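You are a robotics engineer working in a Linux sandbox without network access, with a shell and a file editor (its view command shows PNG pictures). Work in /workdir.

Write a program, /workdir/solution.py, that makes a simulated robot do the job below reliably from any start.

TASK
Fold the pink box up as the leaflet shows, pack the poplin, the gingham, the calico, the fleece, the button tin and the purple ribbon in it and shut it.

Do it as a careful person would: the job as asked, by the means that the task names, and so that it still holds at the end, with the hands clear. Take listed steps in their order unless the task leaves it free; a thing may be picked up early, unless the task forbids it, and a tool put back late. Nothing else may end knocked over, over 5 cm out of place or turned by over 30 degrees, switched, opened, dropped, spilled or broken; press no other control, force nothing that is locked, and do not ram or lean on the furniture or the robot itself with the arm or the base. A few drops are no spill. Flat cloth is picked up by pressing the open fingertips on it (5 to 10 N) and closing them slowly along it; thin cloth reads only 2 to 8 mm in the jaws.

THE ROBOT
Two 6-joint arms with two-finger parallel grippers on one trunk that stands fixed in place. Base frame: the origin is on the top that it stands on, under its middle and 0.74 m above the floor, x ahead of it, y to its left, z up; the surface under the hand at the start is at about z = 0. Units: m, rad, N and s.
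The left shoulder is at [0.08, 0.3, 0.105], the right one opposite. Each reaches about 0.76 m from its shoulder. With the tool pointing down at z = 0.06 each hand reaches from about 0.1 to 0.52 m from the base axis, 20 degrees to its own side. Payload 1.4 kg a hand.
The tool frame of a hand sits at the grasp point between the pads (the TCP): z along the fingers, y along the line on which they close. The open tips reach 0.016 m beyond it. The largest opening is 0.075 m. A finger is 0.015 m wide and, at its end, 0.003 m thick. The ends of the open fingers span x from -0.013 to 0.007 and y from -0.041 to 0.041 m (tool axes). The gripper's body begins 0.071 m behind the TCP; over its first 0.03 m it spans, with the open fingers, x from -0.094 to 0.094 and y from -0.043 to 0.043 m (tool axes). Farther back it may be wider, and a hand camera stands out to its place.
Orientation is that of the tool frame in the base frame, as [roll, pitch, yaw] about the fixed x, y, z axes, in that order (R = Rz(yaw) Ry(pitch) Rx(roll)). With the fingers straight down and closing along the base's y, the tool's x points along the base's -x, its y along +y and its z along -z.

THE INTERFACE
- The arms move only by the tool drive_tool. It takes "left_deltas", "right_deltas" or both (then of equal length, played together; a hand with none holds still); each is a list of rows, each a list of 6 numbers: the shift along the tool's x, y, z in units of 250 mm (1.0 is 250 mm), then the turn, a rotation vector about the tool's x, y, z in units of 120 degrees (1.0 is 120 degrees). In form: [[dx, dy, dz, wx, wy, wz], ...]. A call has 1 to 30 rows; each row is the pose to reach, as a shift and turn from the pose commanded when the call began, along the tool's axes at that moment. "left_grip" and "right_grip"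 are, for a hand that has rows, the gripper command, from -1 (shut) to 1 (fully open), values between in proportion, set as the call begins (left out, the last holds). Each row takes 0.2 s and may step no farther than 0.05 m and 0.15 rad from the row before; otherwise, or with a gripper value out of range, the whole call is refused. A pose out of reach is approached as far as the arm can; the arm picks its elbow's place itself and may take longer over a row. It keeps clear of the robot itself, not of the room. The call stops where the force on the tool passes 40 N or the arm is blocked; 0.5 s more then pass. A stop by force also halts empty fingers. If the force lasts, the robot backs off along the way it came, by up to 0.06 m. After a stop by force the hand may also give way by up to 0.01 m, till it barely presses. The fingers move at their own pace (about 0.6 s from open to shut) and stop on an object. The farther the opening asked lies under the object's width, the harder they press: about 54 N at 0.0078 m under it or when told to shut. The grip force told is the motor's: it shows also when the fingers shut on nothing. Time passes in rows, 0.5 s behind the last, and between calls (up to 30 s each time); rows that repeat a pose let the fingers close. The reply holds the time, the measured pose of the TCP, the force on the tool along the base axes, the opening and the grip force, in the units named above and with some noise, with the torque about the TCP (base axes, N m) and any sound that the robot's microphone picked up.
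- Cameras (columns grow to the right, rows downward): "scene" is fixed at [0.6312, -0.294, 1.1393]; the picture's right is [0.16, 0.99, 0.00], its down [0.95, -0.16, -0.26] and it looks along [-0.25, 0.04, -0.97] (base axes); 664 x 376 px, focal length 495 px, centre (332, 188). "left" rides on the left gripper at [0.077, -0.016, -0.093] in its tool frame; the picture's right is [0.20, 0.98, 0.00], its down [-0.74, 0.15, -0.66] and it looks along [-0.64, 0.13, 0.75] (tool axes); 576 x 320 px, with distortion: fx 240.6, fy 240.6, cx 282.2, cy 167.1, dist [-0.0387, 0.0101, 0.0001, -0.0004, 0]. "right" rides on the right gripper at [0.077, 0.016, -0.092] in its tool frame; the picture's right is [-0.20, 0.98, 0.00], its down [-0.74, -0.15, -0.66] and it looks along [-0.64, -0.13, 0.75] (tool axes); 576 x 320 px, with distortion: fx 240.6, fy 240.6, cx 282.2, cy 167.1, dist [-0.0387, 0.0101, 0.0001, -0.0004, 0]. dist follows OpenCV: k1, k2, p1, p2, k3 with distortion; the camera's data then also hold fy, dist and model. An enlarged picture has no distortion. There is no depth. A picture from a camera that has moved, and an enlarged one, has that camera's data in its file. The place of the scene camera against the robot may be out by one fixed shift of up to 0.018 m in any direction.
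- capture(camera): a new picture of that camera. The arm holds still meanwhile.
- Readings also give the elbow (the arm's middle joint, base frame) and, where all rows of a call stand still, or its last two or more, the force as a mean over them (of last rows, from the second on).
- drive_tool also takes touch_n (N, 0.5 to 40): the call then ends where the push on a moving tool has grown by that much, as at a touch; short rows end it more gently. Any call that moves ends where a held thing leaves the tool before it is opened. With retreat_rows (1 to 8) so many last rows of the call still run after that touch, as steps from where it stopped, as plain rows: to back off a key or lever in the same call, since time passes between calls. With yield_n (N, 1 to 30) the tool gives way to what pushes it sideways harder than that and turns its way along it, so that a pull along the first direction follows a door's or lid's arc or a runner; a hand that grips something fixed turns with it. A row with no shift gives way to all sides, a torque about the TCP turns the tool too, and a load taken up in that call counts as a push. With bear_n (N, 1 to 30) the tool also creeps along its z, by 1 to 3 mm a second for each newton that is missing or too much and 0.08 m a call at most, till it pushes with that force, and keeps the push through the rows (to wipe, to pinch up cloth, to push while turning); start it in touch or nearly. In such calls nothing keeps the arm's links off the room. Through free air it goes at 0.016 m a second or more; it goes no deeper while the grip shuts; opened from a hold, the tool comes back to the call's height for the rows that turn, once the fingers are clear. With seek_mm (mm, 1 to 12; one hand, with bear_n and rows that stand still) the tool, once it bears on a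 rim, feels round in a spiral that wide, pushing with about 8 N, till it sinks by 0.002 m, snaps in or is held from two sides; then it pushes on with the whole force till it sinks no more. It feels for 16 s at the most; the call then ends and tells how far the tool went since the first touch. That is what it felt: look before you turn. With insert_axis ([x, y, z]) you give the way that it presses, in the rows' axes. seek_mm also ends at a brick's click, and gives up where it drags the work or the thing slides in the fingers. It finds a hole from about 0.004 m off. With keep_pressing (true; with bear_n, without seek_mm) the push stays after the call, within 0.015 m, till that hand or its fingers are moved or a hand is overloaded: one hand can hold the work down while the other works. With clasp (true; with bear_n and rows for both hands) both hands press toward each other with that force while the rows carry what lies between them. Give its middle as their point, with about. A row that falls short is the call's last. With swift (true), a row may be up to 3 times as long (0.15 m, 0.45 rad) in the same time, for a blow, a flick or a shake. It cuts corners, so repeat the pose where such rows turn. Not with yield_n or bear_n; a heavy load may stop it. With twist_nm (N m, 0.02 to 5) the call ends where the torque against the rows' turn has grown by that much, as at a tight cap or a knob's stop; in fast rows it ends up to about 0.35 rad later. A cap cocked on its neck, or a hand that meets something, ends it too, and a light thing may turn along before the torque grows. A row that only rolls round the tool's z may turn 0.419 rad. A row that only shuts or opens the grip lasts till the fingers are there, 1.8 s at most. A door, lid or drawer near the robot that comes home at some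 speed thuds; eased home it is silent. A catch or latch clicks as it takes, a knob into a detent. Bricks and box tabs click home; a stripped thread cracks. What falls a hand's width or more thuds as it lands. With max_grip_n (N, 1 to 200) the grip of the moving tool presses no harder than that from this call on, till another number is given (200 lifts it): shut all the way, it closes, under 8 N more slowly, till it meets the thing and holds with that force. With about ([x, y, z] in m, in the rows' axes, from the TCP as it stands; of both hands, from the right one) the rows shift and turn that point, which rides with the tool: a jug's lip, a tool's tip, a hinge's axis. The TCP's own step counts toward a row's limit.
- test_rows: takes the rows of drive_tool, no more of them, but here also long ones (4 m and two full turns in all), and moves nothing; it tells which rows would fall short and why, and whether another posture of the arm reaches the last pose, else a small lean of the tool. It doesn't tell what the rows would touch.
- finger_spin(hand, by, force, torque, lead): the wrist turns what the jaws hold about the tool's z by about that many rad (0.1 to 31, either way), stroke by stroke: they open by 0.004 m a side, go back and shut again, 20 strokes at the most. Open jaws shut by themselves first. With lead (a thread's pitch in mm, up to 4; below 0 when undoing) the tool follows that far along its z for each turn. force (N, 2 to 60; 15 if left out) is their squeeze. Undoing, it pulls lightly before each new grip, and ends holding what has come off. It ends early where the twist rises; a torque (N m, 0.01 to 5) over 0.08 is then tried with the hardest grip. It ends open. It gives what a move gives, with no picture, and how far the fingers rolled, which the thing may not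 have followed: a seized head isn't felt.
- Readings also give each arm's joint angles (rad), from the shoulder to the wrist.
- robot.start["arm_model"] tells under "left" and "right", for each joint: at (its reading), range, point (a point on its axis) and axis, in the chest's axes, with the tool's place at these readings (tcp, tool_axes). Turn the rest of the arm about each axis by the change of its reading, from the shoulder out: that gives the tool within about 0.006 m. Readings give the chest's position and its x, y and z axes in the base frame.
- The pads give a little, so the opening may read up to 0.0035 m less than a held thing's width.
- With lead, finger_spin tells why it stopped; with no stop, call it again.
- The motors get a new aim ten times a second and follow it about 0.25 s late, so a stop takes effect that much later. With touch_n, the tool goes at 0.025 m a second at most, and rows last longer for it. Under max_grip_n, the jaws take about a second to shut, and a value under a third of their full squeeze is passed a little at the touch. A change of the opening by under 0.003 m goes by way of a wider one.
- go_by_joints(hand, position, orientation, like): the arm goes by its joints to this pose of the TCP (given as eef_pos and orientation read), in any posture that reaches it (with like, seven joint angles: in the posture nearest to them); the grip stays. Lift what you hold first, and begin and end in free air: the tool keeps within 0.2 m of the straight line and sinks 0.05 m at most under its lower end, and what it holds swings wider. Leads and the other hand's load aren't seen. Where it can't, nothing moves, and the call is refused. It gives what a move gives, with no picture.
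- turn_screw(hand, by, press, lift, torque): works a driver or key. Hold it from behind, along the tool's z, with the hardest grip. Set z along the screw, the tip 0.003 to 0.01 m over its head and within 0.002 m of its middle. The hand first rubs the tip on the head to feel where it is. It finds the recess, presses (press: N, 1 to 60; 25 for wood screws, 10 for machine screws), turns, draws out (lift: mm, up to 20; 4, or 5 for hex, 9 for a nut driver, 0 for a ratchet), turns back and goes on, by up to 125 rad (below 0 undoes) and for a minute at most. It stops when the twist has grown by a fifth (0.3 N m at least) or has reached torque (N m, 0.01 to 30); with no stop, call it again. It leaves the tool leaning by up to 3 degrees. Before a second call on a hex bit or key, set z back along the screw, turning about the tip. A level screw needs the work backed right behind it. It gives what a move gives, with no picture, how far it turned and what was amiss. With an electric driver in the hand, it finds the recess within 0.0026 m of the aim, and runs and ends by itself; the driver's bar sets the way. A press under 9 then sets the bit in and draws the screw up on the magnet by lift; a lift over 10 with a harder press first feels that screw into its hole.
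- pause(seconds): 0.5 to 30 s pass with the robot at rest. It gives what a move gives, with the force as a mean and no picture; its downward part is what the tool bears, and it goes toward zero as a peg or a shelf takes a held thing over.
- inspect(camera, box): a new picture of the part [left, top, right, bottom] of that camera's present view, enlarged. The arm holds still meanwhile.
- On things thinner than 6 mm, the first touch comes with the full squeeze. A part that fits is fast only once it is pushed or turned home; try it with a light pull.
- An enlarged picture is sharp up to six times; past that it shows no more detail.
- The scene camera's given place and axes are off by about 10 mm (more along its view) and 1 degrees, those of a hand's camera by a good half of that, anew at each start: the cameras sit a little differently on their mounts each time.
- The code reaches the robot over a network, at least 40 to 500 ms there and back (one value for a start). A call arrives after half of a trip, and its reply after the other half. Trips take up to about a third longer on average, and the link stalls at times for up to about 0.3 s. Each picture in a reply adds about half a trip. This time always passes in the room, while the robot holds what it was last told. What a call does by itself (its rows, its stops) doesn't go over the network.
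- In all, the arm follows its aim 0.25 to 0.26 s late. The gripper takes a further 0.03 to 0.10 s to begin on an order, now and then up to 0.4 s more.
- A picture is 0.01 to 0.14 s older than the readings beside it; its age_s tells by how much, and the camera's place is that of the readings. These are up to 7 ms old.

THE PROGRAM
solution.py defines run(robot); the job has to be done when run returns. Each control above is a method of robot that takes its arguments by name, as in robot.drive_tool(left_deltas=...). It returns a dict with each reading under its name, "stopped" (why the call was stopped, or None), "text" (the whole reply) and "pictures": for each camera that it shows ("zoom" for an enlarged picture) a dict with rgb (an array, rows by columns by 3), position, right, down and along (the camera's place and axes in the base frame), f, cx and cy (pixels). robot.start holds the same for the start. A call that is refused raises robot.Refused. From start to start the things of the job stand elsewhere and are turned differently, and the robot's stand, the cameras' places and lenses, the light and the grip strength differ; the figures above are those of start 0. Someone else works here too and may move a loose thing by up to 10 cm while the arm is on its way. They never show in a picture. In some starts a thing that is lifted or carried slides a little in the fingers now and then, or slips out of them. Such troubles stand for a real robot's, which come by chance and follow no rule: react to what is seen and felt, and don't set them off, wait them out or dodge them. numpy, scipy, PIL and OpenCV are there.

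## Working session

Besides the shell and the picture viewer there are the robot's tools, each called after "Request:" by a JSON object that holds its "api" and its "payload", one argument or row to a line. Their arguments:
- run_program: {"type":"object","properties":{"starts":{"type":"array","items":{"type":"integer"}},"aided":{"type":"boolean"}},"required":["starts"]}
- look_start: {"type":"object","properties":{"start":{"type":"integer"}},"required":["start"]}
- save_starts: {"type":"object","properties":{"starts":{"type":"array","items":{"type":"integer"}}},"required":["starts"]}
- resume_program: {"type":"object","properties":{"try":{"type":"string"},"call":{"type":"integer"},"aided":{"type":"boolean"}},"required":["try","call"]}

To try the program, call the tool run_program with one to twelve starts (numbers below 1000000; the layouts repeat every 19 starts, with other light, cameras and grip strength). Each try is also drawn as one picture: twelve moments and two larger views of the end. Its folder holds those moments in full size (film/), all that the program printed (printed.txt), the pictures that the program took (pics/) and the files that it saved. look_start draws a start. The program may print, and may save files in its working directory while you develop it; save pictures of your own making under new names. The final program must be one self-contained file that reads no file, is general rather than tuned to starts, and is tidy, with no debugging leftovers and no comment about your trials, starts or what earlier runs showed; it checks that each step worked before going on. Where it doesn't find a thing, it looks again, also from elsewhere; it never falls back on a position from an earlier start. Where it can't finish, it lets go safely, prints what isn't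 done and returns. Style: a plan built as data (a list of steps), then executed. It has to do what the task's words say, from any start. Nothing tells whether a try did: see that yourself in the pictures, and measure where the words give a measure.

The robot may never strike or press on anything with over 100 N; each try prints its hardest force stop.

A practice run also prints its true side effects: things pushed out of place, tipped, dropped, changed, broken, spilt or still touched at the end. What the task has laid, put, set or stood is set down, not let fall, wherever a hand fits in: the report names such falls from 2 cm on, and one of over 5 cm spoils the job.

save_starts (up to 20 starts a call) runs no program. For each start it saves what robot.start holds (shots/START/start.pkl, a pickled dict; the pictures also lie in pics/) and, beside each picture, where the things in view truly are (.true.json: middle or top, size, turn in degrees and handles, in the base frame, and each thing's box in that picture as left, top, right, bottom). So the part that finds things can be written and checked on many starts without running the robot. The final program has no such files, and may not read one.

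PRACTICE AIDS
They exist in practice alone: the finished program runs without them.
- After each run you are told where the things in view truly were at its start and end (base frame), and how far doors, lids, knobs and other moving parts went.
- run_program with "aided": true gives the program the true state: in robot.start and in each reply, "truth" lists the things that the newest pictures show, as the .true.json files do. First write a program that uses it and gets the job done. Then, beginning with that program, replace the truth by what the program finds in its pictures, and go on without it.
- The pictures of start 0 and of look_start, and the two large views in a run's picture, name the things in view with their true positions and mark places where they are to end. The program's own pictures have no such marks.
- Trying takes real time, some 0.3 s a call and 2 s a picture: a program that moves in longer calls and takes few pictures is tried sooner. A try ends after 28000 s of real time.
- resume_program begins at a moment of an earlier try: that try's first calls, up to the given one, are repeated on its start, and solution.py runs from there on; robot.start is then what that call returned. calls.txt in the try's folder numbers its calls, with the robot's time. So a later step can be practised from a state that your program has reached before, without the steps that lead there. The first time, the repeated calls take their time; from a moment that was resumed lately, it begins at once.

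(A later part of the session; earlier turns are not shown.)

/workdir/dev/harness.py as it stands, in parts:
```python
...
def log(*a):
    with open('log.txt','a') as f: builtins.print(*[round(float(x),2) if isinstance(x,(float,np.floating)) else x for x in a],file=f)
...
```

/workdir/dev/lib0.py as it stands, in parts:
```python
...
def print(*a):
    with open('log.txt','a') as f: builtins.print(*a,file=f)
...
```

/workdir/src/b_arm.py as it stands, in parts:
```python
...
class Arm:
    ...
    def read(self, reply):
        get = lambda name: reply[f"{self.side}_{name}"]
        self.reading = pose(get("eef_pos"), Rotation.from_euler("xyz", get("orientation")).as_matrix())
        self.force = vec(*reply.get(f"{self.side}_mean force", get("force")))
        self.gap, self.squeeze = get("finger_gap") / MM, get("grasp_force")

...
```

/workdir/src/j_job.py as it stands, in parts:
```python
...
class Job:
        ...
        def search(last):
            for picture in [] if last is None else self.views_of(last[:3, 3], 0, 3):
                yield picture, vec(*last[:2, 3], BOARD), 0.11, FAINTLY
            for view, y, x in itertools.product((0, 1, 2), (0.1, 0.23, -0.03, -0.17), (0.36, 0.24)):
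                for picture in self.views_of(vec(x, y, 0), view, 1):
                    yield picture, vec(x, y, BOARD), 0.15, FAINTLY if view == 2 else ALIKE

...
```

```bash
cd /workdir && cat src/f_table.py src/i_items.py; cat dev/harness.py; cat dev/st.sh dev/seg.sh dev/off.py dev/ed.py
```

```text
# ---------------------------------------------------------------- the table

def smoothed(mask, gaps, specks):
    """A mask without gaps and without specks narrower than so many cells."""
    return grow(~grow(~grow(mask, gaps), gaps + specks - 1), specks)


class Table:
    """Where the green mat has been seen bare, and where the table ends ahead of the robot."""

    def __init__(self, foot):
        self.foot = foot
        self.bare = norm((MAP - foot) * LEVEL) < 0.11
        self.edge = self.clearance = None

    def update(self, pictures, box):
        under_box = np.zeros(self.bare.shape, np.uint8)
        for name, frame in box.frames().items():
            if name and frame[2, 2] > 0.99:
                corners = (apply(frame, PANELS[name].outline)[:, :2] - MAP_CORNER) / MAP_CELL
                cv2.fillPoly(under_box, [np.int32(16 * corners)], 1, shift=4)
        for picture in pictures:
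            self.bare |= smoothed((picture.mapped(picture.mat) > 0.4) | grow(under_box, 3), 3, 13)
        bare = smoothed(self.bare, 7, 1)
        ahead = abs(MAP[:, 0, 1] - self.foot[1]) < 0.25
        self.edge = self.edge or np.median((MAP[..., 0] * bare)[ahead].max(1))
        free = bare | (MAP[..., 0] > self.edge - 0.03)
        inside, outside = (cv2.distanceTransform(np.uint8(mask), cv2.DIST_L2, 5) for mask in (free, ~free))
        self.clearance = (inside - outside) * MAP_CELL

    def room_at(self, points):
        return sample(self.clearance, (points[..., :2] - MAP_CORNER) / MAP_CELL)

    def clearing(self, boxes, touches=()):
        """The least shift, and its cost, that keeps the boxes on the table and clear of things, and the touches in reach."""
        shifts = mm(*itertools.product(range(-120, 121, 5), range(-200, 151, 5), [0]))
        crowding, trouble = np.zeros((2, len(shifts)))
        for box in boxes:
            rim = box.rim()
            crowding = np.maximum(crowding, 0.018 - self.room_at(rim[rim[:, 2] < 0.025][::2] + shifts[:, None]).min(1))
            trouble = np.maximum(trouble, (apply(box.T, BALANCE) + shifts)[:, 0] - (self.edge - 0.045))
        for point in touches:
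            ahead, from_foot = (point + shifts)[:, 0], norm((point + shifts - self.foot) * LEVEL)
            trouble = np.max([trouble, 0.23 - from_foot, 0.19 - ahead, ahead - (self.edge - 0.05)], 0)
        cost = norm(shifts * (3, 1, 0)) + 10 * crowding + 30 * trouble
        return pose(shifts[cost.argmin()]), cost.min()

    def clear_place(self, box):
        return self.clearing([box])[0] @ box.T

    def way(self, box, goal, share=1):
        """Clear poses that lead the box to a goal, or that share of the way toward it."""
        return [box.T] + [self.clear_place(box.at(between(box.T, goal, t))) for t in np.linspace(0, share, 7)[1:]]


# ---------------------------------------------------------------- the things to pack

THING_HEIGHT, BOARD = 16.5 * MM, 8 * MM
VIEW_CELL, THING_SPAN = 1.5 * MM, 32     # the pictures are laid out in such cells, a thing's looks in so many each way


def ramp(value, none, full):
    return np.clip((value - none) / (full - none), 0, 1)


def colour_maps(rgb):
    """How much each cell of a view from above looks like each colour. The mat's colour is (120, 150, 133)."""
    r, g, b = cv2.split(blur(rgb, 1))
    total = r + g + b + 30
    red, yellow = (r - g) / total, (g - b) / total
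    sharp = rgb.sum(2) + 30
    return {
        "white": ramp(np.hypot(red - 0.012, yellow - 0.022), 0.055, 0.03) * ramp(total, 280, 380),
        "teal": ramp(red, -0.015, -0.04) * ramp(total / cv2.dilate(total, np.ones((35, 35))), 0.62, 0.74),
        "check": ramp(blur(red - 2 * yellow, 1.5), 0.02, 0.06),
        "beige": ramp(np.hypot(red - 0.042, 0.7 * (yellow - 0.074)), 0.03, 0.015),
        "yellow": ramp(yellow, 0.1, 0.15) * ramp(red, 0.11, 0.08),
        "tan": ramp(np.hypot(red - 0.075, yellow - 0.085), 0.04, 0.02),
        "red": ramp(red - yellow, 0.03, 0.09),
        "dark": ramp(total / blur(total, 5), 0.85, 0.6),
        "print": ramp(sharp / cv2.morphologyEx(sharp, cv2.MORPH_CLOSE, np.ones((5, 5))), 0.98, 0.9),
    }


def patch(x, y, length, width):
    return lambda u, v: (abs(u - x) < length / 2) & (abs(v - y) < width / 2)


def ring(inner, outer, y=0):
    return lambda u, v: (inner <= np.hypot(u, v - y)) & (np.hypot(u, v - y) < outer)


def cloth_looks(colour):
    def border(u, v):
        return patch(0, 0, 88, 54)(u, v) & ~patch(0, 0, 78, 44)(u, v)

    return [(colour, patch(-25, 0, 26, 42), 1), (colour, patch(25, 0, 26, 42), 1), ("white", patch(0, 0, 16, 40), 1),
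            (colour, border, -0.6)]


@dataclass(eq=False)
class Thing:
    """A thing to pack. Its looks list colours, the areas (mm) that have them, and below 0 those that don't."""
    name: str
    round: bool
    looks: list
    T: np.ndarray = None        # the middle of its underside, x along its length
    found: bool = False         # whether it has been seen there since it was last handled
    slot: tuple = None          # where in the box it has been put

    def rim(self):
        """Points round the edge of its top."""
        ways = np.array([rot(Z * angle)[:, 0] for angle in range(0, 360, 10)])
        lengths = 22 if self.round else 1 / (abs(ways) / (39, 22, 1)).max(1, keepdims=True)
        return apply(self.T, ways * lengths * MM + Z * THING_HEIGHT)

    def seen_in(self, picture, middle, reach):
        """Its likeliest pose within reach of a point on the surface that bears it, and how alike it looks there."""
        size = np.int32(2 * (np.broadcast_to(reach, 2) / VIEW_CELL + THING_SPAN))
        corner = middle[:2] - size / 2 * VIEW_CELL
        rgb = picture.from_above(picture.balanced, corner, size, VIEW_CELL, middle[2] + THING_HEIGHT)
        hidden = smoothed((rgb.max(2) < 110) & (np.ptp(rgb, axis=2) < 16), 1, 11)
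        colours = {name: np.float32(np.where(hidden, 0.25, image)) for name, image in colour_maps(rgb).items()}
        cells = np.stack(np.meshgrid(*[np.arange(-THING_SPAN, THING_SPAN + 1) * VIEW_CELL / MM] * 2), -1)
        found = []
        for yaw in np.arange(24) * (15 if self.round else 7.5):
            likeness = 1
            for colour, area, weight in self.looks:
                kernel = np.float32(area(*np.moveaxis(cells @ rot(Z * yaw)[:2, :2], -1, 0)))
                share = cv2.matchTemplate(colours[colour], kernel / kernel.sum(), cv2.TM_CCORR)
                likeness = likeness * ((weight < 0) + weight * share)
            _, best, _, cell = cv2.minMaxLoc(likeness)
            found.append((best, yaw, cell))
        best, yaw, cell = max(found)
        return pose((*(corner + (vec(*cell) + THING_SPAN) * VIEW_CELL), middle[2]), rot(Z * yaw)), best


def things_to_pack():
    return [Thing("poplin", False, cloth_looks("teal")), Thing("gingham", False, cloth_looks("check")),
            Thing("calico", False, cloth_looks("beige")), Thing("fleece", False, cloth_looks("yellow")),
            Thing("button tin", True, [("red", ring(0, 6, 6), 1), ("white", ring(10, 15, 6), 1), ("print", patch(0, -7, 24, 4), 1),
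                                      ("print", ring(16, 20), -1)]),
            Thing("purple ribbon", True, [("dark", ring(0, 4.5), 1), ("tan", ring(8, 21), 1), ("tan", ring(23, 28), -0.6)])]


def layouts(things):
    """The ways left to share out the box (mm): two stacks of cloth side by side, and the round things next to them."""
    for side, stacks, row in itertools.product((-58, 58), sorted(set(itertools.permutations((0, 0, 1, 1))))[::-1],
                                               ((-22, 34), (34, -22))):
        slots = [(-side * s, 5, 3 + 16 * stacks[:i].count(s)) for i, s in enumerate(stacks)] + [(side, y, 3) for y in row]
        if all(thing.slot in (None, slot) for thing, slot in zip(things, slots)):
            yield slots


@dataclass
class Transfer:
    lean: float
    gap: float
    grasp: np.ndarray
    carry: list
    place: np.ndarray

    def __iter__(self):
        return iter([self.grasp, self.place] + self.carry)


def transfers(arm, thing, goal, walls, others):
    """Take a thing across its width, and carry it level to a goal, just over the walls and clear of the others."""
    spins = (0, 35, -35, 70, -70) if thing.round else (0, 180)
    for lean, gap, *turns in itertools.product((0, 10, -10, 20, -20, 30, -30, 40, -40), (62, 52), spins, spins):
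        hold = tip_at(Z * (4 + 6 * abs(np.sin(lean * DEG))) * MM, rot(-Y * lean) @ DOWN)
        start, end = [pose(T[:3, 3], (arm.facing(T[:3, 3]) @ DOWN if thing.round else T[:3, :3]) @ rot(Z * turn))
                      for T, turn in zip((thing.T, goal), turns)]
        if ease(arm, [start @ hold, end @ hold]) > 0 and hand_clearance(start @ hold, np.r_[walls, others], gap) > 2 * MM:
            way = [between(start, end, t) for t in np.linspace(0, 1, 8)]
            carry = [raised(T, 51 - T[2, 3] / MM) @ hold for T in way]
            if min(hand_clearance(T, np.r_[walls, others], 52) for T in [end @ hold] + carry) > MM:
                yield Transfer(lean, gap, start @ hold, carry, end @ hold)


import builtins, pickle, glob, os, traceback, sys
np.set_printoptions(precision=2,suppress=True,linewidth=220)
def log(*a):
    with open('log.txt','a') as f: builtins.print(*[round(float(x),2) if isinstance(x,(float,np.floating)) else x for x in a],file=f)
AB={'left side':'LS','right side':'RS','left front ear':'LFE','right front ear':'RFE','front wall':'FW','wall top':'WT','inner wall':'IW','left back ear':'LBE','right back ear':'RBE','back wall':'BW','lid':'LID','left wing':'LW','right wing':'RW','flap':'FL'}
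TN={'left wing':'left lid wing','right wing':'right lid wing','flap':'lid flap'}
class Spy:
    n=0; truth={}; fresh=set(); job=None; k=0
    def __init__(s,robot): s.r=robot; s.start=robot.start; s.Refused=robot.Refused
    def __getattr__(s,k):
        def f(**kw):
            r=getattr(s.r,k)(**kw); Spy.n+=1
            if k=='drive_tool': Spy.fresh=set()
            if r.get('truth'): Spy.truth={**Spy.truth,**{t['name']:t for t in r['truth']}}; Spy.fresh|={t['name'] for t in r['truth']}
            if r.get('stopped'): log('STOP',Spy.n,r['stopped'][:150])
            for l in r['text'].split('\n'):
                if 'out of reach' in l or 'sound' in l or 'click' in l or 'thud' in l: log('NOTE',Spy.n,l[:200])
            return r
        return f
def tang(n):
    k='pink box '+TN.get(n,n); return Spy.truth[k]['now'] if k in Spy.fresh else None
def tr():
    t=Spy.truth.get('pink box'); s='T[%.0f %.0f %s %s]'%(t['centre'][0]*1e3,t['centre'][1]*1e3,t['yaw'],t['tilt']) if t and 'pink box' in Spy.fresh else ''
    return s+''.join(' %s%.0f'%(a,tang(n)) for n,a in AB.items() if tang(n) is not None and abs(tang(n))>1.5)
def est(b,names=AB):
    return 'E[%.0f %.0f %.1f]'%(*b.T[:2,3]*1e3,yaw_of(b.T))+''.join(' %s%.0f'%(AB[n],b.angles[n]) for n in names)
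v1=lambda v:'('+' '.join('%.0f'%x for x in v)+')'
def show(arm,tag='',T=None):
    B=Spy.job.box.T if Spy.job.box else np.eye(4); T=arm.goal if T is None else T
    log('   .',Spy.n,tag,arm.side[0],'tip',v1(apply(inv(B)@arm.now,TIP)*1e3),'lag',v1(B[:3,:3].T@arm.lag(T)),'F',v1(B[:3,:3].T@arm.force),'gap %.1f/%.1f'%(arm.gap,arm.squeeze),tr())
def draw(box,pic,tag=''):
    im=np.ascontiguousarray(np.clip(pic.rgb,0,255).astype(np.uint8)[...,::-1]); fr=box.frames()
    for n,p in PANELS.items():
        c=in_front(pic.camera,apply(fr[n],p.outline))
        if len(c)>2: cv2.polylines(im,[np.int32(16*pic.project(c)[0])],True,(255,0,0),1,cv2.LINE_AA,4)
    return im
def pack_pic(p): return dict(rgb=np.clip(p.rgb+.5,0,255).astype(np.uint8),f=p.f,cx=p.centre[0]+.5,cy=p.centre[1]+.5,position=p.camera[:3,3],right=p.camera[:3,0],down=p.camera[:3,1],along=p.camera[:3,2])
def caller(k=2): return sys._getframe(k).f_code.co_name
_fitted=Box.fitted
def _fit(self,pictures,doubt,moved):
    b,share=_fitted(self,pictures,doubt,moved); c=caller(); log(' fit' if c!='check_box' else '  chk',Spy.n,'%.2f'%share,'d%.0f/%.1f'%(apart(b.T,self.T)[0]*1e3,apart(b.T,self.T)[1]),est(b,doubt),'|',tr())
    for i,p in enumerate(pictures): cv2.imwrite('fit_%04d_%d.jpg'%(Spy.n,i),draw(b,p))
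    pickle.dump(dict(T=self.T,angles=self.angles,doubt=doubt,moved=moved,by=c,pics=[pack_pic(p) for p in pictures],truth={n:tang(n) for n in AB},things={k:Spy.truth[k] for k in Spy.fresh},out=(b.T,b.angles)),open('fit_%04d.pkl'%Spy.n,'wb'))
    return b,share
Box.fitted=_fit
_mt=Body.move_together
def _move(self,arms,way,*a,**k):
    c=caller(); c=caller(3) if c=='move' else c
    try: _mt(self,arms,way,*a,**k)
    finally:
        if c!='travel':
            if c in globals().get('WATCH',()): self.robot.capture(camera='scene'); self.robot.capture(camera=arms[0].side)
            for arm in arms: show(arm,c)
Body.move_together=_move
_fa=fit_arm
def fit_arm(arm,pictures,T):
    f=_fa(arm,pictures,T); log(' cal',arm.side,(len(f.fun)-22)//6,np.round(f.x,1),'rms %.2f'%np.sqrt(np.mean(f.fun**2))); return f
_up=Table.update
def _update(self,pictures,box):
    pickle.dump(dict(pics=[pack_pic(p) for p in pictures],T=box.T,angles=box.angles,things=Spy.truth),open('table_%04d.pkl'%Spy.n,'wb'))
    _up(self,pictures,box); log(' edge %.3f'%self.edge); cv2.imwrite('map_%04d.png'%Spy.n,np.dstack([self.bare*255,(self.clearance>0)*255,(self.clearance>.02)*128]).astype(np.uint8).transpose(1,0,2))
Table.update=_update
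_si=Thing.seen_in
def _seen(self,picture,middle,reach):
    T,l=_si(self,picture,middle,reach); t=Spy.truth.get(self.name)
    log('  see' if np.max(reach)<.03 else '   .see',Spy.n,self.name,'%.2f'%l,v1(T[:3,3]*1e3),'%.0f'%yaw_of(T),'d',v1((T[:3,3]-middle)[:2]*1e3),'| T',t and (v1(vec(*t['centre'])*1e3),t['yaw'],t['tilt']))
    pickle.dump((self.name,pack_pic(picture),middle,reach,T,l,t),open('see_%04d_%s.pkl'%(Spy.n,self.name[:3]),'wb')); return T,l
Thing.seen_in=_seen
_fi=Failed.__init__
def _failed(self,*a): _fi(self,*a); log('FAILED',Spy.n,caller(),*a)
Failed.__init__=_failed
_ez=easiest
def easiest(arm,ways,*a):
    n=[0]
    def count():
        for w in ways: n[0]+=1; yield w
    w=_ez(arm,count(),*a); log('  way',getattr(ways,'__name__',''),arm.side,n[0],'%.2f'%ease(arm,w)); return w
def why(arm,Ts): log('# why',[(round(float(arm.slack(T)),2),int(np.argmin(np.minimum(arm.joints(T)-JOINT_LOW,JOINT_HIGH-arm.joints(T))))+1) for T in Ts])
def checkpoint(job,i,name):
    robot=job.body.robot; r=robot.pause(seconds=0.5); job.body.robot=None
    pickle.dump((i,Spy.n,Spy.truth,flatten(job)),open('state_%s_%s.pkl'%(r['clock'],r['right_eef_pos'][0]),'wb')); job.body.robot=robot
    log('==',i,name,'call',Spy.n,'t',r['clock'])
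def flatten(job):
    d={k:v for k,v in job.__dict__.items() if k not in('body','left','right','box','table','before','instead','things')}; d['things']=[(t.T,t.slot) for t in job.things]
    return d,job.left.__dict__,job.right.__dict__,job.box.__dict__,{k:v for k,v in job.body.__dict__.items() if k not in('left','right','arms','robot')},{k:v for k,v in job.table.__dict__.items() if k!='cells'}
def restore(robot):
    fs=sorted(glob.glob('/workdir/runs/*/state_*.pkl'),key=lambda f:(abs(float(f.split('state_')[1].split('_')[0])-robot.start['clock'])+100*abs(float(f[:-4].split('_')[-1])-robot.start['right_eef_pos'][0]),-os.path.getmtime(f)))
    log('resumed',fs[0][14:],robot.start['clock']); return unflatten(fs[0],robot)
def unflatten(f,robot=None):
    i,Spy.n,Spy.truth,(d,l,r,b,bd,tb)=pickle.load(open(f,'rb'))
    def mk(c,d): o=c.__new__(c); o.__dict__.update(d); return o
    job=mk(Job,d); job.left,job.right,job.box,job.body=mk(Arm,l),mk(Arm,r),mk(Box,b),mk(Body,bd); job.table=Table(job.right.foot); job.table.__dict__.update(tb)
    job.instead=job.box; job.doubt={}; job.things=things_to_pack()
    for t,(T,sl) in zip(job.things,d.get('things',())): t.T,t.slot,t.found=T,sl,T is not None
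    job.body.robot=robot; job.body.left,job.body.right=job.body.arms=job.left,job.right
    return job,i+1
def run(robot):
    robot=Spy(robot)
    job,first=restore(robot) if robot.start.get('clock',0)>1 else (Job(robot),0)
    Spy.job=job
    try:
        for i,step in enumerate(PLAN[:globals().get('LAST',99)+1]):
            if i>=(globals().get('FIRST') or first if first else 0):
                carry_out(job,*step[1:])
                checkpoint(job,i,step[0])
    except Exception: log('Trace',' < '.join('%s:%s'%(f.name,f.lineno) for f in traceback.extract_tb(sys.exc_info()[2])[:0:-1]),traceback.format_exc().splitlines()[-1])
_co=Arm.correct
def _corr(self,T,share):
    if caller()!='settle': log('   . aim',self.side[0],v1(Spy.job.box.T[:3,:3].T@self.lag(T)))
    _co(self,T,share)
Arm.correct=_corr
#!/bin/bash
# st.sh run: failures and last checkpoint of each start
cd /workdir; for d in $(ls -d runs/$1*); do echo "$d: $(grep '^==' $d/log.txt | tail -1)"; awk '/^==/{s=$2+1} /^(FAILED|Trace|STOP)|thud/{print "  ["s+0"] "$0}' $d/log.txt | cut -c1-170 | uniq | tail -${2:-12}; done
#!/bin/bash
# seg.sh run start step [strip]
awk -v a="== $(($3-1)) " -v b="== $3 " 'BEGIN{p=('$3'==0)} index($0,a)==1{p=1} p{print} index($0,b)==1{p=0}' /workdir/runs/$1_start$2/log.txt | grep -v '  way\|^STOP.*left the tool\|FAILED.*slipped' | sed "s/ \(${4:-XX}\)-\?[0-9]*//g" | cut -c1-170
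exec(open('/workdir/dev/load.py').read())
import os
_h=open('/workdir/dev/harness.py').read(); exec(_h[:_h.index('_fitted=Box.fitted')]); exec(_h[_h.index('def why'):_h.index('def run(')])
def log(*a): print(*a)
def state(run,call):
    f=[f for f in glob.glob(f'/workdir/runs/{run}*/state_*.pkl') if pickle.load(open(f,'rb'))[1]==call][0]; return unflatten(f)[0]
def why(arm,Ts):
    o=[]
    for T in Ts:
        q=arm.joints(T); m=np.minimum(q-JOINT_LOW,JOINT_HIGH-q); s=arm.slack(T); o.append((round(float(s),2),'post' if s<m.min()-1e-9 else 'J%d'%(m.argmin()+1),len(o)))
    return min(o)
exec(open('/workdir/dev/clash.py').read())
def sub(f,a,b):
    import glob; f=glob.glob('/workdir/src/'+f+'_*.py')[0] if len(f)==1 else f
    s=open(f).read(); assert s.count(a)==1,(f,a,s.count(a)); open(f,'w').write(s.replace(a,b))
def cut(f,a,b,new):
    import glob; f=glob.glob('/workdir/src/'+f+'_*.py')[0] if len(f)==1 else f
    s=open(f).read(); assert s.count(a)==1,(f,a); i=s.index(a); j=s.index(b,i) if b else len(s); open(f,'w').write(s[:i]+new+s[j:])
```

```bash
cd /workdir && dev/seg.sh 096 41 10 'LS\|RS' | cut -c1-200 | head -90
```

```text
== 9 bend the front wall over call 326 t 724.5
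  chk 330 0.85 d6/0.1 E[353 -403 -172.2] | T[353 -391 -173.0 0] LFE89 RFE90 FW51 WT40
   . 331 brush r tip (-1 -125 86) lag (0 0 2) F (0 -1 1) gap 50.0/0.1 T[353 -391 -173.0 0] LFE89 RFE90 FW51 WT40
   . 332 brush r tip (0 -112 85) lag (2 -5 7) F (0 -2 2) gap 49.8/0.1 T[353 -393 -173.0 0] LFE89 RFE90 FW52 WT50 IW3
   . 333 brush r tip (-0 -98 81) lag (2 -7 11) F (-0 -1 3) gap 49.8/0.0 T[353 -393 -173.0 0] LFE89 RFE90 FW54 WT63 IW6
   . 334 brush r tip (-0 -77 76) lag (2 -9 11) F (0 -2 3) gap 49.8/0.1 T[353 -393 -173.0 0] LFE89 RFE90 FW69 WT68 IW7
   . 335 brush r tip (-1 -64 66) lag (-0 -5 8) F (-0 1 4) gap 49.8/0.1 T[353 -393 -173.0 0] LFE89 RFE89 FW86 WT69 IW7
   . 336 brush r tip (-1 -63 54) lag (-2 -0 7) F (1 -0 4) gap 50.0/0.2 T[353 -393 -173.0 0] LFE90 RFE91 FW89 WT78 IW8
   . 337 brush r tip (-1 -64 39) lag (-6 3 8) F (-2 1 5) gap 50.0/0.0 T[353 -393 -173.0 0] LFE90 RFE92 FW91 WT91 IW9
   . 338 brush r tip (-1 -65 31) lag (-7 6 11) F (-1 1 6) gap 50.0/0.4 T[353 -393 -173.0 0] LFE90 RFE92 FW91 WT98 IW12
   . 339 brush r tip (0 -58 24) lag (-6 4 14) F (-0 0 7) gap 38.0/0.1 T[352 -390 -173.0 0] LFE90 RFE91 FW91 WT98 IW22
   . 340 brush r tip (0 -60 20) lag (-6 3 13) F (-1 0 8) gap 29.6/3.5 T[352 -388 -173.0 0] LFE90 RFE90 FW91 WT98 IW33
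   . 341 brush r tip (1 -62 16) lag (-6 3 13) F (-1 0 7) gap 23.4/3.1 T[352 -391 -173.0 0] LFE90 RFE90 FW91 WT98 IW49
   . 342 brush r tip (1 -63 10) lag (-8 3 15) F (-0 -0 9) gap 23.6/3.6 T[352 -389 -173.0 0] LFE90 RFE90 FW91 WT98 IW55
   . 343 brush r tip (1 -62 11) lag (1 -0 1) F (1 -0 -0) gap 23.6/4.7 T[352 -389 -173.0 0] LFE90 RFE90 FW91 WT98 IW55
   . 344 brush r tip (1 -61 13) lag (-0 1 3) F (-0 -0 1) gap 8.6/48.2 T[354 -397 -172.0 0] LFE90 RFE90 FW90 WT71 IW109
   . 345 grip r tip (1 -61 12) lag (-1 1 1) F (-1 -0 0) gap 14.6/5.7 T[353 -396 -173.0 0] LFE89 RFE89 FW89 WT74 IW95
   . 346 brush r tip (1 -60 12) lag (0 0 0) F (1 0 -1) gap 14.1/23.4 T[353 -397 -173.0 1] LFE89 RFE89 FW89 WT73 IW98
   . 347 brush r tip (1 -59 13) lag (0 2 1) F (-0 -0 0) gap 9.7/15.6 T[354 -399 -173.0 1] LFE90 RFE90 FW90 WT70 IW108
   . 348 grip r tip (0 -59 13) lag (-0 2 1) F (-0 -0 1) gap 13.7/10.7 T[354 -397 -173.0 0] LFE90 RFE90 FW89 WT73 IW98
   . 349 brush r tip (0 -59 13) lag (-0 1 0) F (-1 -0 1) gap 8.9/19.0 T[355 -400 -173.0 0] LFE90 RFE90 FW90 WT71 IW109
   . 350 grip r tip (0 -58 13) lag (-0 1 0) F (-0 -0 0) gap 14.4/2.8 T[354 -398 -173.0 0] LFE89 RFE89 FW89 WT71 IW99
   . 351 brush r tip (0 -58 14) lag (0 0 0) F (-2 1 2) gap 16.1/0.2 T[354 -398 -173.0 0] LFE89 RFE89 FW88 WT75 IW94
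   . 352 brush r tip (-0 -57 14) lag (-0 1 1) F (0 -0 0) gap 10.1/11.0 T[354 -401 -173.0 1] LFE90 RFE90 FW90 WT70 IW107
   . 353 grip r tip (-0 -57 14) lag (-1 1 1) F (1 -0 0) gap 14.3/2.7 T[354 -399 -173.0 0] LFE89 RFE89 FW89 WT74 IW96
   . 354 brush r tip (-0 -57 14) lag (-0 0 -0) F (0 -0 0) gap 8.6/49.8 T[355 -401 -173.0 0] LFE90 RFE90 FW90 WT70 IW110
   . 355 grip r tip (-0 -57 14) lag (-0 0 -0) F (0 -0 0) gap 14.4/3.2 T[355 -400 -174.0 0] LFE89 RFE89 FW89 WT75 IW95
   . 356 brush r tip (-1 -57 14) lag (0 0 0) F (3 -0 0) gap 9.9/6.1 T[356 -402 -173.0 0] LFE90 RFE90 FW90 WT70 IW108
   . 357 brush r tip (-1 -56 14) lag (-0 1 0) F (-0 -0 1) gap 9.9/6.2 T[356 -402 -173.0 0] LFE90 RFE90 FW90 WT70 IW108
   . 358 grip r tip (-0 -56 14) lag (0 1 -0) F (-1 -0 1) gap 14.4/2.8 T[355 -401 -173.0 0] LFE89 RFE89 FW89 WT71 IW99
   . 359 brush r tip (-0 -55 14) lag (0 0 0) F (0 -0 0) gap 8.9/20.4 T[356 -403 -173.0 0] LFE90 RFE90 FW90 WT70 IW110
   . 360 grip r tip (-0 -55 14) lag (0 1 0) F (-1 -0 1) gap 14.4/2.3 T[355 -401 -173.0 0] LFE89 RFE89 FW89 WT71 IW98
   . 361 brush r tip (-0 -55 14) lag (0 0 0) F (-0 -0 0) gap 9.1/7.2 T[356 -404 -173.0 1] LFE90 RFE90 FW90 WT70 IW110
   . 362 grip r tip (-0 -53 15) lag (-0 2 0) F (-0 -0 1) gap 16.3/3.6 T[356 -403 -173.0 0] LFE89 RFE89 FW88 WT71 IW97
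   . 363 brush r tip (-0 -53 15) lag (0 0 0) F (-1 -0 1) gap 8.6/50.1 T[356 -404 -173.0 1] LFE90 RFE90 FW90 WT71 IW110
   . 364 grip r tip (-0 -53 15) lag (0 1 0) F (-0 -0 1) gap 14.1/6.6 T[355 -404 -174.0 0] LFE89 RFE89 FW89 WT75 IW95
   . 365 brush r tip (0 -51 16) lag (0 2 1) F (0 -1 1) gap 9.5/34.3 T[355 -407 -174.0 0] LFE90 RFE90 FW90 WT70 IW108
   . 366 grip r tip (-0 -51 15) lag (-0 2 1) F (-1 0 0) gap 14.4/3.1 T[355 -406 -174.0 0] LFE89 RFE89 FW89 WT75 IW94
   . 367 brush r tip (0 -50 16) lag (0 0 0) F (-0 -1 2) gap 12.0/17.4 T[355 -406 -174.0 0] LFE89 RFE89 FW89 WT72 IW101
   . 368 brush r tip (0 -50 15) lag (0 0 -0) F (0 0 -0) gap 9.7/9.9 T[355 -408 -174.0 0] LFE90 RFE90 FW90 WT70 IW108
   . 369 grip r tip (-0 -50 15) lag (0 1 -0) F (-0 -0 0) gap 14.3/2.7 T[355 -406 -174.0 0] LFE89 RFE89 FW89 WT75 IW94
   . 370 brush r tip (-0 -50 16) lag (0 0 0) F (0 -0 0) gap 12.9/16.2 T[355 -407 -174.0 0] LFE89 RFE89 FW89 WT73 IW98
   . 371 brush r tip (-0 -49 16) lag (0 1 0) F (-0 -0 0) gap 10.1/12.4 T[356 -408 -174.0 0] LFE90 RFE90 FW90 WT70 IW106
   . 372 grip r tip (-0 -50 16) lag (0 0 0) F (-0 -0 1) gap 13.7/4.0 T[355 -407 -174.0 0] LFE89 RFE89 FW89 WT74 IW96
   . 373 brush r tip (0 -50 16) lag (0 -1 0) F (-1 -0 1) gap 8.6/50.1 T[356 -408 -174.0 1] LFE90 RFE90 FW90 WT71 IW110
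   . 374 grip r tip (-0 -50 16) lag (-0 -0 0) F (-1 -0 1) gap 13.3/2.6 T[356 -408 -174.0 0] LFE89 RFE89 FW89 WT72 IW100
   . 375 brush r tip (-0 -49 16) lag (0 0 0) F (1 -1 -0) gap 10.1/1.5 T[356 -409 -174.0 0] LFE90 RFE90 FW90 WT70 IW109
   . 376 brush r tip (-0 -48 17) lag (0 0 0) F (0 -0 0) gap 12.2/17.5 T[355 -408 -175.0 0] LFE89 RFE89 FW89 WT72 IW100
   . 377 brush r tip (-0 -50 16) lag (0 0 0) F (0 -0 -1) gap 10.1/1.6 T[356 -409 -174.0 0] LFE90 RFE90 FW90 WT70 IW108
   . 378 grip r tip (0 -49 16) lag (1 1 -0) F (-0 -0 0) gap 14.3/2.7 T[355 -408 -175.0 0] LFE89 RFE89 FW88 WT75 IW94
   . 379 brush r tip (0 -48 17) lag (0 0 0) F (-0 0 0) gap 11.2/15.6 T[355 -410 -174.0 0] LFE90 RFE90 FW89 WT71 IW103
   . 380 brush r tip (0 -48 17) lag (0 1 0) F (-0 -0 1) gap 9.7/16.8 T[355 -410 -174.0 0] LFE90 RFE90 FW90 WT70 IW108
   . 381 grip r tip (0 -48 16) lag (0 1 0) F (1 -0 -0) gap 14.3/2.9 T[355 -409 -174.0 0] LFE89 RFE89 FW89 WT70 IW98
   . 382 brush r tip (0 -48 17) lag (-0 -0 0) F (0 -0 0) gap 9.7/15.8 T[355 -410 -174.0 0] LFE90 RFE90 FW90 WT70 IW108
   . 383 grip r tip (0 -48 17) lag (-0 0 0) F (0 0 -0) gap 14.3/3.2 T[355 -409 -174.0 0] LFE89 RFE89 FW89 WT70 IW98
   . 384 brush r tip (0 -48 17) lag (-0 -0 0) F (0 0 0) gap 8.9/49.9 T[356 -410 -174.0 0] LFE90 RFE90 FW90 WT70 IW108
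   . 385 grip r tip (0 -48 17) lag (-0 -0 0) F (0 0 -0) gap 14.4/3.4 T[355 -409 -175.0 0] LFE89 RFE89 FW88 WT73 IW95
   . 386 brush r tip (0 -48 17) lag (-0 -0 -0) F (0 0 0) gap 10.1/5.5 T[355 -410 -174.0 0] LFE90 RFE90 FW90 WT70 IW107
   . 387 grip r tip (0 -48 17) lag (0 0 0) F (0 -0 0) gap 13.1/5.3 T[355 -409 -175.0 0] LFE89 RFE89 FW89 WT74 IW96
   . 388 brush r tip (0 -47 17) lag (0 1 0) F (-1 0 0) gap 9.7/21.6 T[355 -411 -174.0 0] LFE90 RFE90 FW90 WT70 IW107
   . 389 grip r tip (1 -47 17) lag (1 1 1) F (0 -0 -0) gap 14.3/3.0 T[355 -409 -174.0 0] LFE89 RFE89 FW89 WT70 IW98
   . 390 brush r tip (1 -47 18) lag (0 0 0) F (0 -0 0) gap 9.9/17.7 T[355 -411 -174.0 0] LFE90 RFE90 FW90 WT70 IW106
   . 391 grip r tip (2 -47 18) lag (1 0 0) F (1 -0 0) gap 14.4/3.5 T[355 -409 -174.0 0] LFE89 RFE89 FW88 WT71 IW97
   . 392 grip r tip (1 -47 18) lag (0 -0 0) F (0 -0 -0) gap 75.0/0.0 T[355 -409 -174.0 0] LFE88 RFE88 FW52 WT56 IW64
   . 393 squeeze_wall r tip (2 -48 66) lag (1 -0 -1) F (-0 0 -0) gap 75.0/0.0 T[355 -409 -174.0 0] LFE88 RFE88 FW52 WT56 IW64
 fit 397 0.59 d18/1.3 E[356 -415 -173.6] FW87 | T[355 -409 -174.0 0] LFE88 RFE88 FW52 WT56 IW64 RBE-14
 fit 397 0.59 d18/1.3 E[356 -415 -173.6] FW87 | T[355 -409 -174.0 0] LFE88 RFE88 FW52 WT56 IW64 RBE-14
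 fit 397 0.79 d18/1.5 E[357 -415 -173.8] FW53 | T[355 -409 -174.0 0] LFE88 RFE88 FW52 WT56 IW64 RBE-14
 fit 397 0.59 d8/1.3 E[356 -415 -173.6] FW87 | T[355 -409 -174.0 0] LFE88 RFE88 FW52 WT56 IW64 RBE-14
 fit 397 0.79 d1/1.5 E[357 -415 -173.9] FW52 | T[355 -409 -174.0 0] LFE88 RFE88 FW52 WT56 IW64 RBE-14
 fit 401 0.72 d17/1.4 E[357 -414 -173.7] FW53 | T[355 -409 -174.0 0] LFE88 RFE88 FW52 WT56 IW64 LBE-14
 fit 406 0.74 d16/1.3 E[357 -413 -173.7] FW55 | T[355 -409 -174.0 0] RFE88 IW64 LBE-14 RBE-14
FAILED 406 expect the front wall stands at 55 degrees
 fit 411 0.67 d1/0.2 E[357 -414 -173.5] FW53 | T[355 -409 -174.0 0] LFE88 RFE88 FW52 WT56 IW64 RBE-14
  chk 416 0.79 d3/0.3 E[356 -411 -173.8] | T[355 -409 -174.0 0] LFE88 FW52 WT56 IW64 LBE-14
   . 417 pinch r tip (-102 -0 19) lag (0 -0 2) F (0 1 -0) gap 30.0/0.1 T[355 -409 -174.0 0] LFE88 FW52 WT56 IW64 LBE-14
   . 418 pinch r tip (-102 -1 19) lag (0 -1 1) F (1 -0 0) gap 2.1/49.7 T[355 -409 -174.0 0] LFE88 FW52 WT56 IW64 LBE-14
   . 419 pinch r tip (-98 -22 21) lag (0 0 -2) F (1 -0 -0) gap 2.1/49.9 T[348 -387 -175.0 0] LFE88 FW52 WT56 IW63 LBE-14
   . 420 pinch r tip (-103 1 19) lag (-0 1 1) F (-1 -0 3) gap 2.1/49.8 T[348 -387 -175.0 0] LFE88 FW52 WT56 IW63 LBE-14
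   . 421 grip r tip (-102 0 17) lag (1 0 -0) F (-0 0 0) gap 22.0/0.0 T[348 -387 -175.0 0] LFE88 FW52 WT56 IW63 LBE-14
   . 422 pinch r tip (-105 0 59) lag (1 0 -2) F (2 0 -1) gap 22.0/0.1 T[348 -387 -175.0 0] LFE88 FW52 WT56 IW63 LBE-14
 fit 427 0.66 d3/0.2 E[350 -393 -174.8] | T[348 -387 -175.0 0] LFE88 RFE88 FW52 WT56 IW63 RBE-14
  chk 431 0.79 d2/0.2 E[353 -394 -175.0] | T[348 -387 -175.0 0] LFE88 RFE88 FW52 WT56 IW63
   . 432 brush r tip (-1 -93 71) lag (0 -0 1) F (-1 -0 1) gap 50.0/0.0 T[348 -387 -175.0 0] LFE88 RFE88 FW52 WT56 IW63
   . 433 brush r tip (-1 -110 77) lag (0 0 -0) F (0 0 0) gap 50.0/0.1 T[348 -387 -175.0 0] LFE88 RFE88 FW52 WT56 IW63
   . 434 brush r tip (-1 -92 71) lag (1 -1 1) F (1 0 -1) gap 50.0/0.1 T[348 -387 -175.0 0] LFE88 RFE88 FW52 WT56 IW63
   . 435 brush r tip (-2 -69 65) lag (0 -1 -0) F (0 -1 -1) gap 50.0/0.0 T[348 -387 -175.0 0] LFE88 RFE88 FW52 WT56 IW63
   . 436 brush r tip (-1 -60 57) lag (-1 -0 -1) F (-2 2 1) gap 50.0/0.1 T[348 -387 -175.0 0] LFE88 RFE88 FW52 WT56 IW63
   . 437 brush r tip (2 -62 47) lag (-0 0 0) F (-0 0 1) gap 50.0/0.1 T[348 -387 -175.0 0] LFE88 RFE88 FW52 WT56 IW63
   . 438 brush r tip (4 -69 34) lag (-1 -3 3) F (-0 -0 2) gap 50.2/0.2 T[348 -387 -175.0 0] LFE88 RFE88 FW44 WT56 IW63
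```

```bash
cd /workdir && cat > dev/t14.py <<'E'
import re,glob,sys
for r in sys.argv[1:]:
  for d in sorted(glob.glob(f'runs/{r}*')):
    s=open(d+'/log.txt').read()
    if '== 9 ' not in s: continue
    s=s[s.index('== 9 '):]; s=s[:s.index(' fit ')] if ' fit ' in s else s
    o=[]
    for l in s.split('\n'):
        m=re.search(r'\. (\d+) (\w+) r tip \((\S+) (\S+) (\S+)\).*gap ([\d.]+)/([\d.]+).*FW(\d+) WT(\d+) IW(\d+)',l)
        if m: o.append(m.groups())
    o=o[10:]
    print(d[5:],'z',o[1][4] if len(o)>1 else '',' '.join('%s/%.0f:%s,%s'%(g[5],float(g[6]),g[8],g[9]) for g in o[1:14]),len(o))
E
python3 dev/t14.py 095 096; ls old; grep -n "squeeze" -i old/src4/j_job.py | head -20
```

```text
095_start38 z 9 23.6/4:98,59 8.4/52:72,108 14.3/0:78,101 22.3/0:78,101 22.3/0:78,101 6
095_start39 z 10 24.3/4:88,69 28.9/8:89,60 23.6/3:93,65 8.4/47:73,108 14.4/0:78,101 22.4/0:78,101 22.4/0:78,101 8
095_start41 z 12 23.4/3:98,54 23.6/5:98,55 23.6/5:98,56 8.6/38:72,108 13.7/0:70,107 21.7/0:70,107 21.7/0:70,107 8
095_start42 z 1 23.0/0:81,81 23.4/4:84,74 8.6/41:72,108 15.1/8:74,97 13.0/0:70,104 9.4/6:71,109 14.0/0:76,103 22.3/0:76,103 22.3/0:76,103 10
095_start43 z 11 23.2/5:98,55 8.4/54:71,109 14.3/0:70,108 22.3/0:70,108 22.3/0:70,108 6
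095_start45 z 12 23.2/2:98,55 23.8/5:98,56 23.8/5:98,56 8.5/50:71,109 14.5/0:70,108 22.6/0:70,108 22.6/0:70,108 8
095_start47 z 8 23.6/4:98,58 23.6/4:98,58 8.3/56:72,108 14.5/0:78,101 22.4/0:78,101 22.4/0:78,101 7
095_start51 z 10 23.4/4:98,56 23.4/5:98,56 8.6/46:73,107 14.4/0:78,101 21.5/0:78,100 21.5/0:78,100 7
095_start52 z 13 23.3/4:98,55 23.3/4:98,55 23.1/4:98,56 8.5/47:70,110 14.6/3:72,98 9.5/4:74,106 13.6/0:77,102 21.6/0:77,102 21.6/0:77,102 10
095_start54 z 3 23.8/7:97,60 23.8/6:97,60 8.4/59:72,108 14.2/0:78,101 22.3/0:78,101 22.3/0:78,101 7
096_start41 z 11 23.6/5:98,55 8.6/48:71,109 14.6/6:74,95 14.1/23:73,98 9.7/16:70,108 13.7/11:73,98 8.9/19:71,109 14.4/3:71,99 16.1/0:75,94 10.1/11:70,107 14.3/3:74,96 8.6/50:70,110 14.4/3:75,95 52
096_start42 z 6 23.4/3:85,74 23.4/3:85,73 8.6/47:72,108 14.4/9:74,97 14.8/17:74,96 10.4/10:70,107 10.4/9:70,107 14.4/6:72,99 9.7/17:70,109 14.0/3:71,100 13.3/4:71,101 9.4/4:72,108 13.7/0:71,105 16
096_start43 z 13 23.2/5:98,55 8.4/57:72,108 14.3/0:70,107 9.9/6:70,108 14.6/3:73,97 9.6/5:72,107 13.6/0:76,102 9.6/4:77,102 13.6/0:77,101 21.7/0:77,101 21.7/0:77,101 12
096_start47 z 9 23.0/4:98,58 23.0/4:98,59 8.3/58:72,109 14.5/0:78,101 9.5/5:78,102 14.5/0:79,100 10.0/3:79,100 9.4/6:81,100 14.3/0:81,98 9.5/6:81,99 13.6/0:81,98 21.6/0:81,98 21.6/0:81,98 14
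096_start48 z 9 23.6/4:98,56 23.7/4:98,56 8.5/36:73,107 13.7/0:78,101 10.3/3:80,99 9.6/5:81,99 13.7/0:81,98 9.7/5:82,98 22.6/0:82,97 9.6/6:82,98 13.7/0:82,97 10.3/2:82,97 9.7/5:82,97 17
096_start49 z 8 23.5/4:98,58 23.8/4:98,58 8.6/48:73,108 14.5/0:78,101 9.7/3:80,100 13.6/0:80,99 9.5/5:81,99 9.5/5:81,99 14.3/0:81,98 10.1/3:81,98 9.5/6:82,98 14.5/0:82,97 22.4/0:82,97 15
096_start53 z 11 23.0/4:98,55 23.0/5:98,55 8.5/57:71,109 14.5/0:70,108 10.0/7:70,108 14.5/3:71,99 10.7/14:70,106 10.3/11:70,106 14.5/3:74,95 12.5/4:71,102 10.0/10:70,107 14.5/3:71,98 8.5/59:71,110 24
096_start55 z 19 23.0/4:97,51 23.0/4:97,52 23.0/4:97,53 23.0/4:97,53 23.0/3:97,53 23.0/3:98,53 12.1/44:73,98 14.8/5:79,88 11.7/25:73,99 14.4/7:78,90 11.3/28:72,100 14.4/4:77,91 11.7/22:72,100 25
096_start56 z 4 24.0/18:97,60 23.8/11:97,60 8.3/51:73,108 14.4/0:77,101 9.4/4:79,102 14.6/0:79,100 9.3/6:80,100 9.3/6:80,100 14.2/0:80,99 9.4/5:80,100 14.4/0:80,99 22.4/0:80,99 22.4/0:80,99 14
096_start57 z 2 24.0/10:97,60 23.8/8:97,60 8.3/54:72,108 14.5/0:77,101 9.4/4:79,102 14.5/0:79,100 10.0/3:80,100 8.8/26:80,100 13.8/0:80,99 12.9/0:80,98 23.5/0:81,98 9.4/5:82,99 14.5/0:81,98 16
096_start92 z 10 22.4/15:97,60 23.2/0:87,72 22.9/2:87,72 8.3/59:72,109 14.3/0:77,101 9.3/4:79,102 14.4/0:79,100 9.7/3:80,100 10.1/4:80,100 8.8/27:80,100 13.8/0:80,99 12.8/0:80,98 8.8/26:82,99 17
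cal1.py
cal2.py
cal3.py
cal4.py
cal5.py
cal6.py
e1.py
e2.py
e3.py
e4.py
e5.py
e6.py
e7.py
f_job2.py
harness1.py
p0.py
p1.py
p2.py
p3.py
p4.py
p5.py
q1.py
q2.py
q3.py
src1
src2
src3
src4
src5
src6
x1.py
x2.py
x3.py
y1.py
y2.py
y3.py
y4.py
y5.py
y6.py
z1.py
z2.py
z3.py
z4.py
z5.py
z6.py
z7.py
225:        for squeeze in (5, 8, 12):
227:                body.grip(arm, 0, max_grip_n=squeeze)
422:        for row, aims in zip(zip(cage[0].squeeze, cage[1].squeeze), zip(cage[0].aims, cage[1].aims)):
```

```bash
cd /workdir && ls runs | sed 's/_start.*//' | uniq -c | awk '{printf "%s:%s ",$2,$1}'; echo; ls runs/096_start41 | head -30; ls dev; ls *.md notes* 2>/dev/null
```

```text
002:1 003:1 004:1 005:1 006:1 007:1 008:1 009:1 010:1 011:1 012:1 013:1 014:1 015:3 016:1 017:1 018:1 019:1 020:1 021:1 022:1 023:1 024:1 025:1 026:1 027:1 028:1 029:1 030:1 031:1 032:1 033:1 034:1 035:1 036:1 037:1 038:1 039:1 040:1 041:1 042:1 043:1 044:1 045:1 046:1 047:1 048:1 049:1 050:1 051:1 052:1 053:1 054:1 055:1 056:1 057:1 058:1 059:1 060:1 061:1 062:1 063:1 064:1 065:1 066:1 067:1 068:1 069:1 070:1 071:1 072:1 073:1 074:1 075:1 076:1 077:1 078:6 079:1 081:1 082:1 083:1 084:4 085:1 086:12 090:1 091:1 092:1 093:1 094:1 095:12 096:12 
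calls.txt
film
film.png
fit_0090.pkl
fit_0090_0.jpg
fit_0097.pkl
fit_0097_0.jpg
fit_0097_1.jpg
fit_0104.pkl
fit_0104_0.jpg
fit_0104_1.jpg
fit_0109.pkl
fit_0109_0.jpg
fit_0109_1.jpg
fit_0116.pkl
fit_0116_0.jpg
fit_0116_1.jpg
fit_0120.pkl
fit_0120_0.jpg
fit_0120_1.jpg
fit_0126.pkl
fit_0126_0.jpg
fit_0126_1.jpg
fit_0130.pkl
fit_0130_0.jpg
fit_0130_1.jpg
fit_0136.pkl
fit_0136_0.jpg
fit_0136_1.jpg
fit_0140.pkl
cal1.pkl
clash.py
dry.py
ed.py
fitk.py
harness.py
it0.py
it1.py
it2.py
it3.py
it4.py
it5.py
itdata.py
l2.sh
l3.sh
last.sh
lg.sh
lib0.py
lib1.py
load.py
mk.sh
off.py
rect1.py
seg.sh
sheet.py
st.py
st.sh
t1.py
t10.py
t11.py
t13.py
t14.py
t2.py
t3.py
t4.py
t5.py
t6.py
t7.py
t8.py
t9.py
top.py
x.py
x_none.py
```

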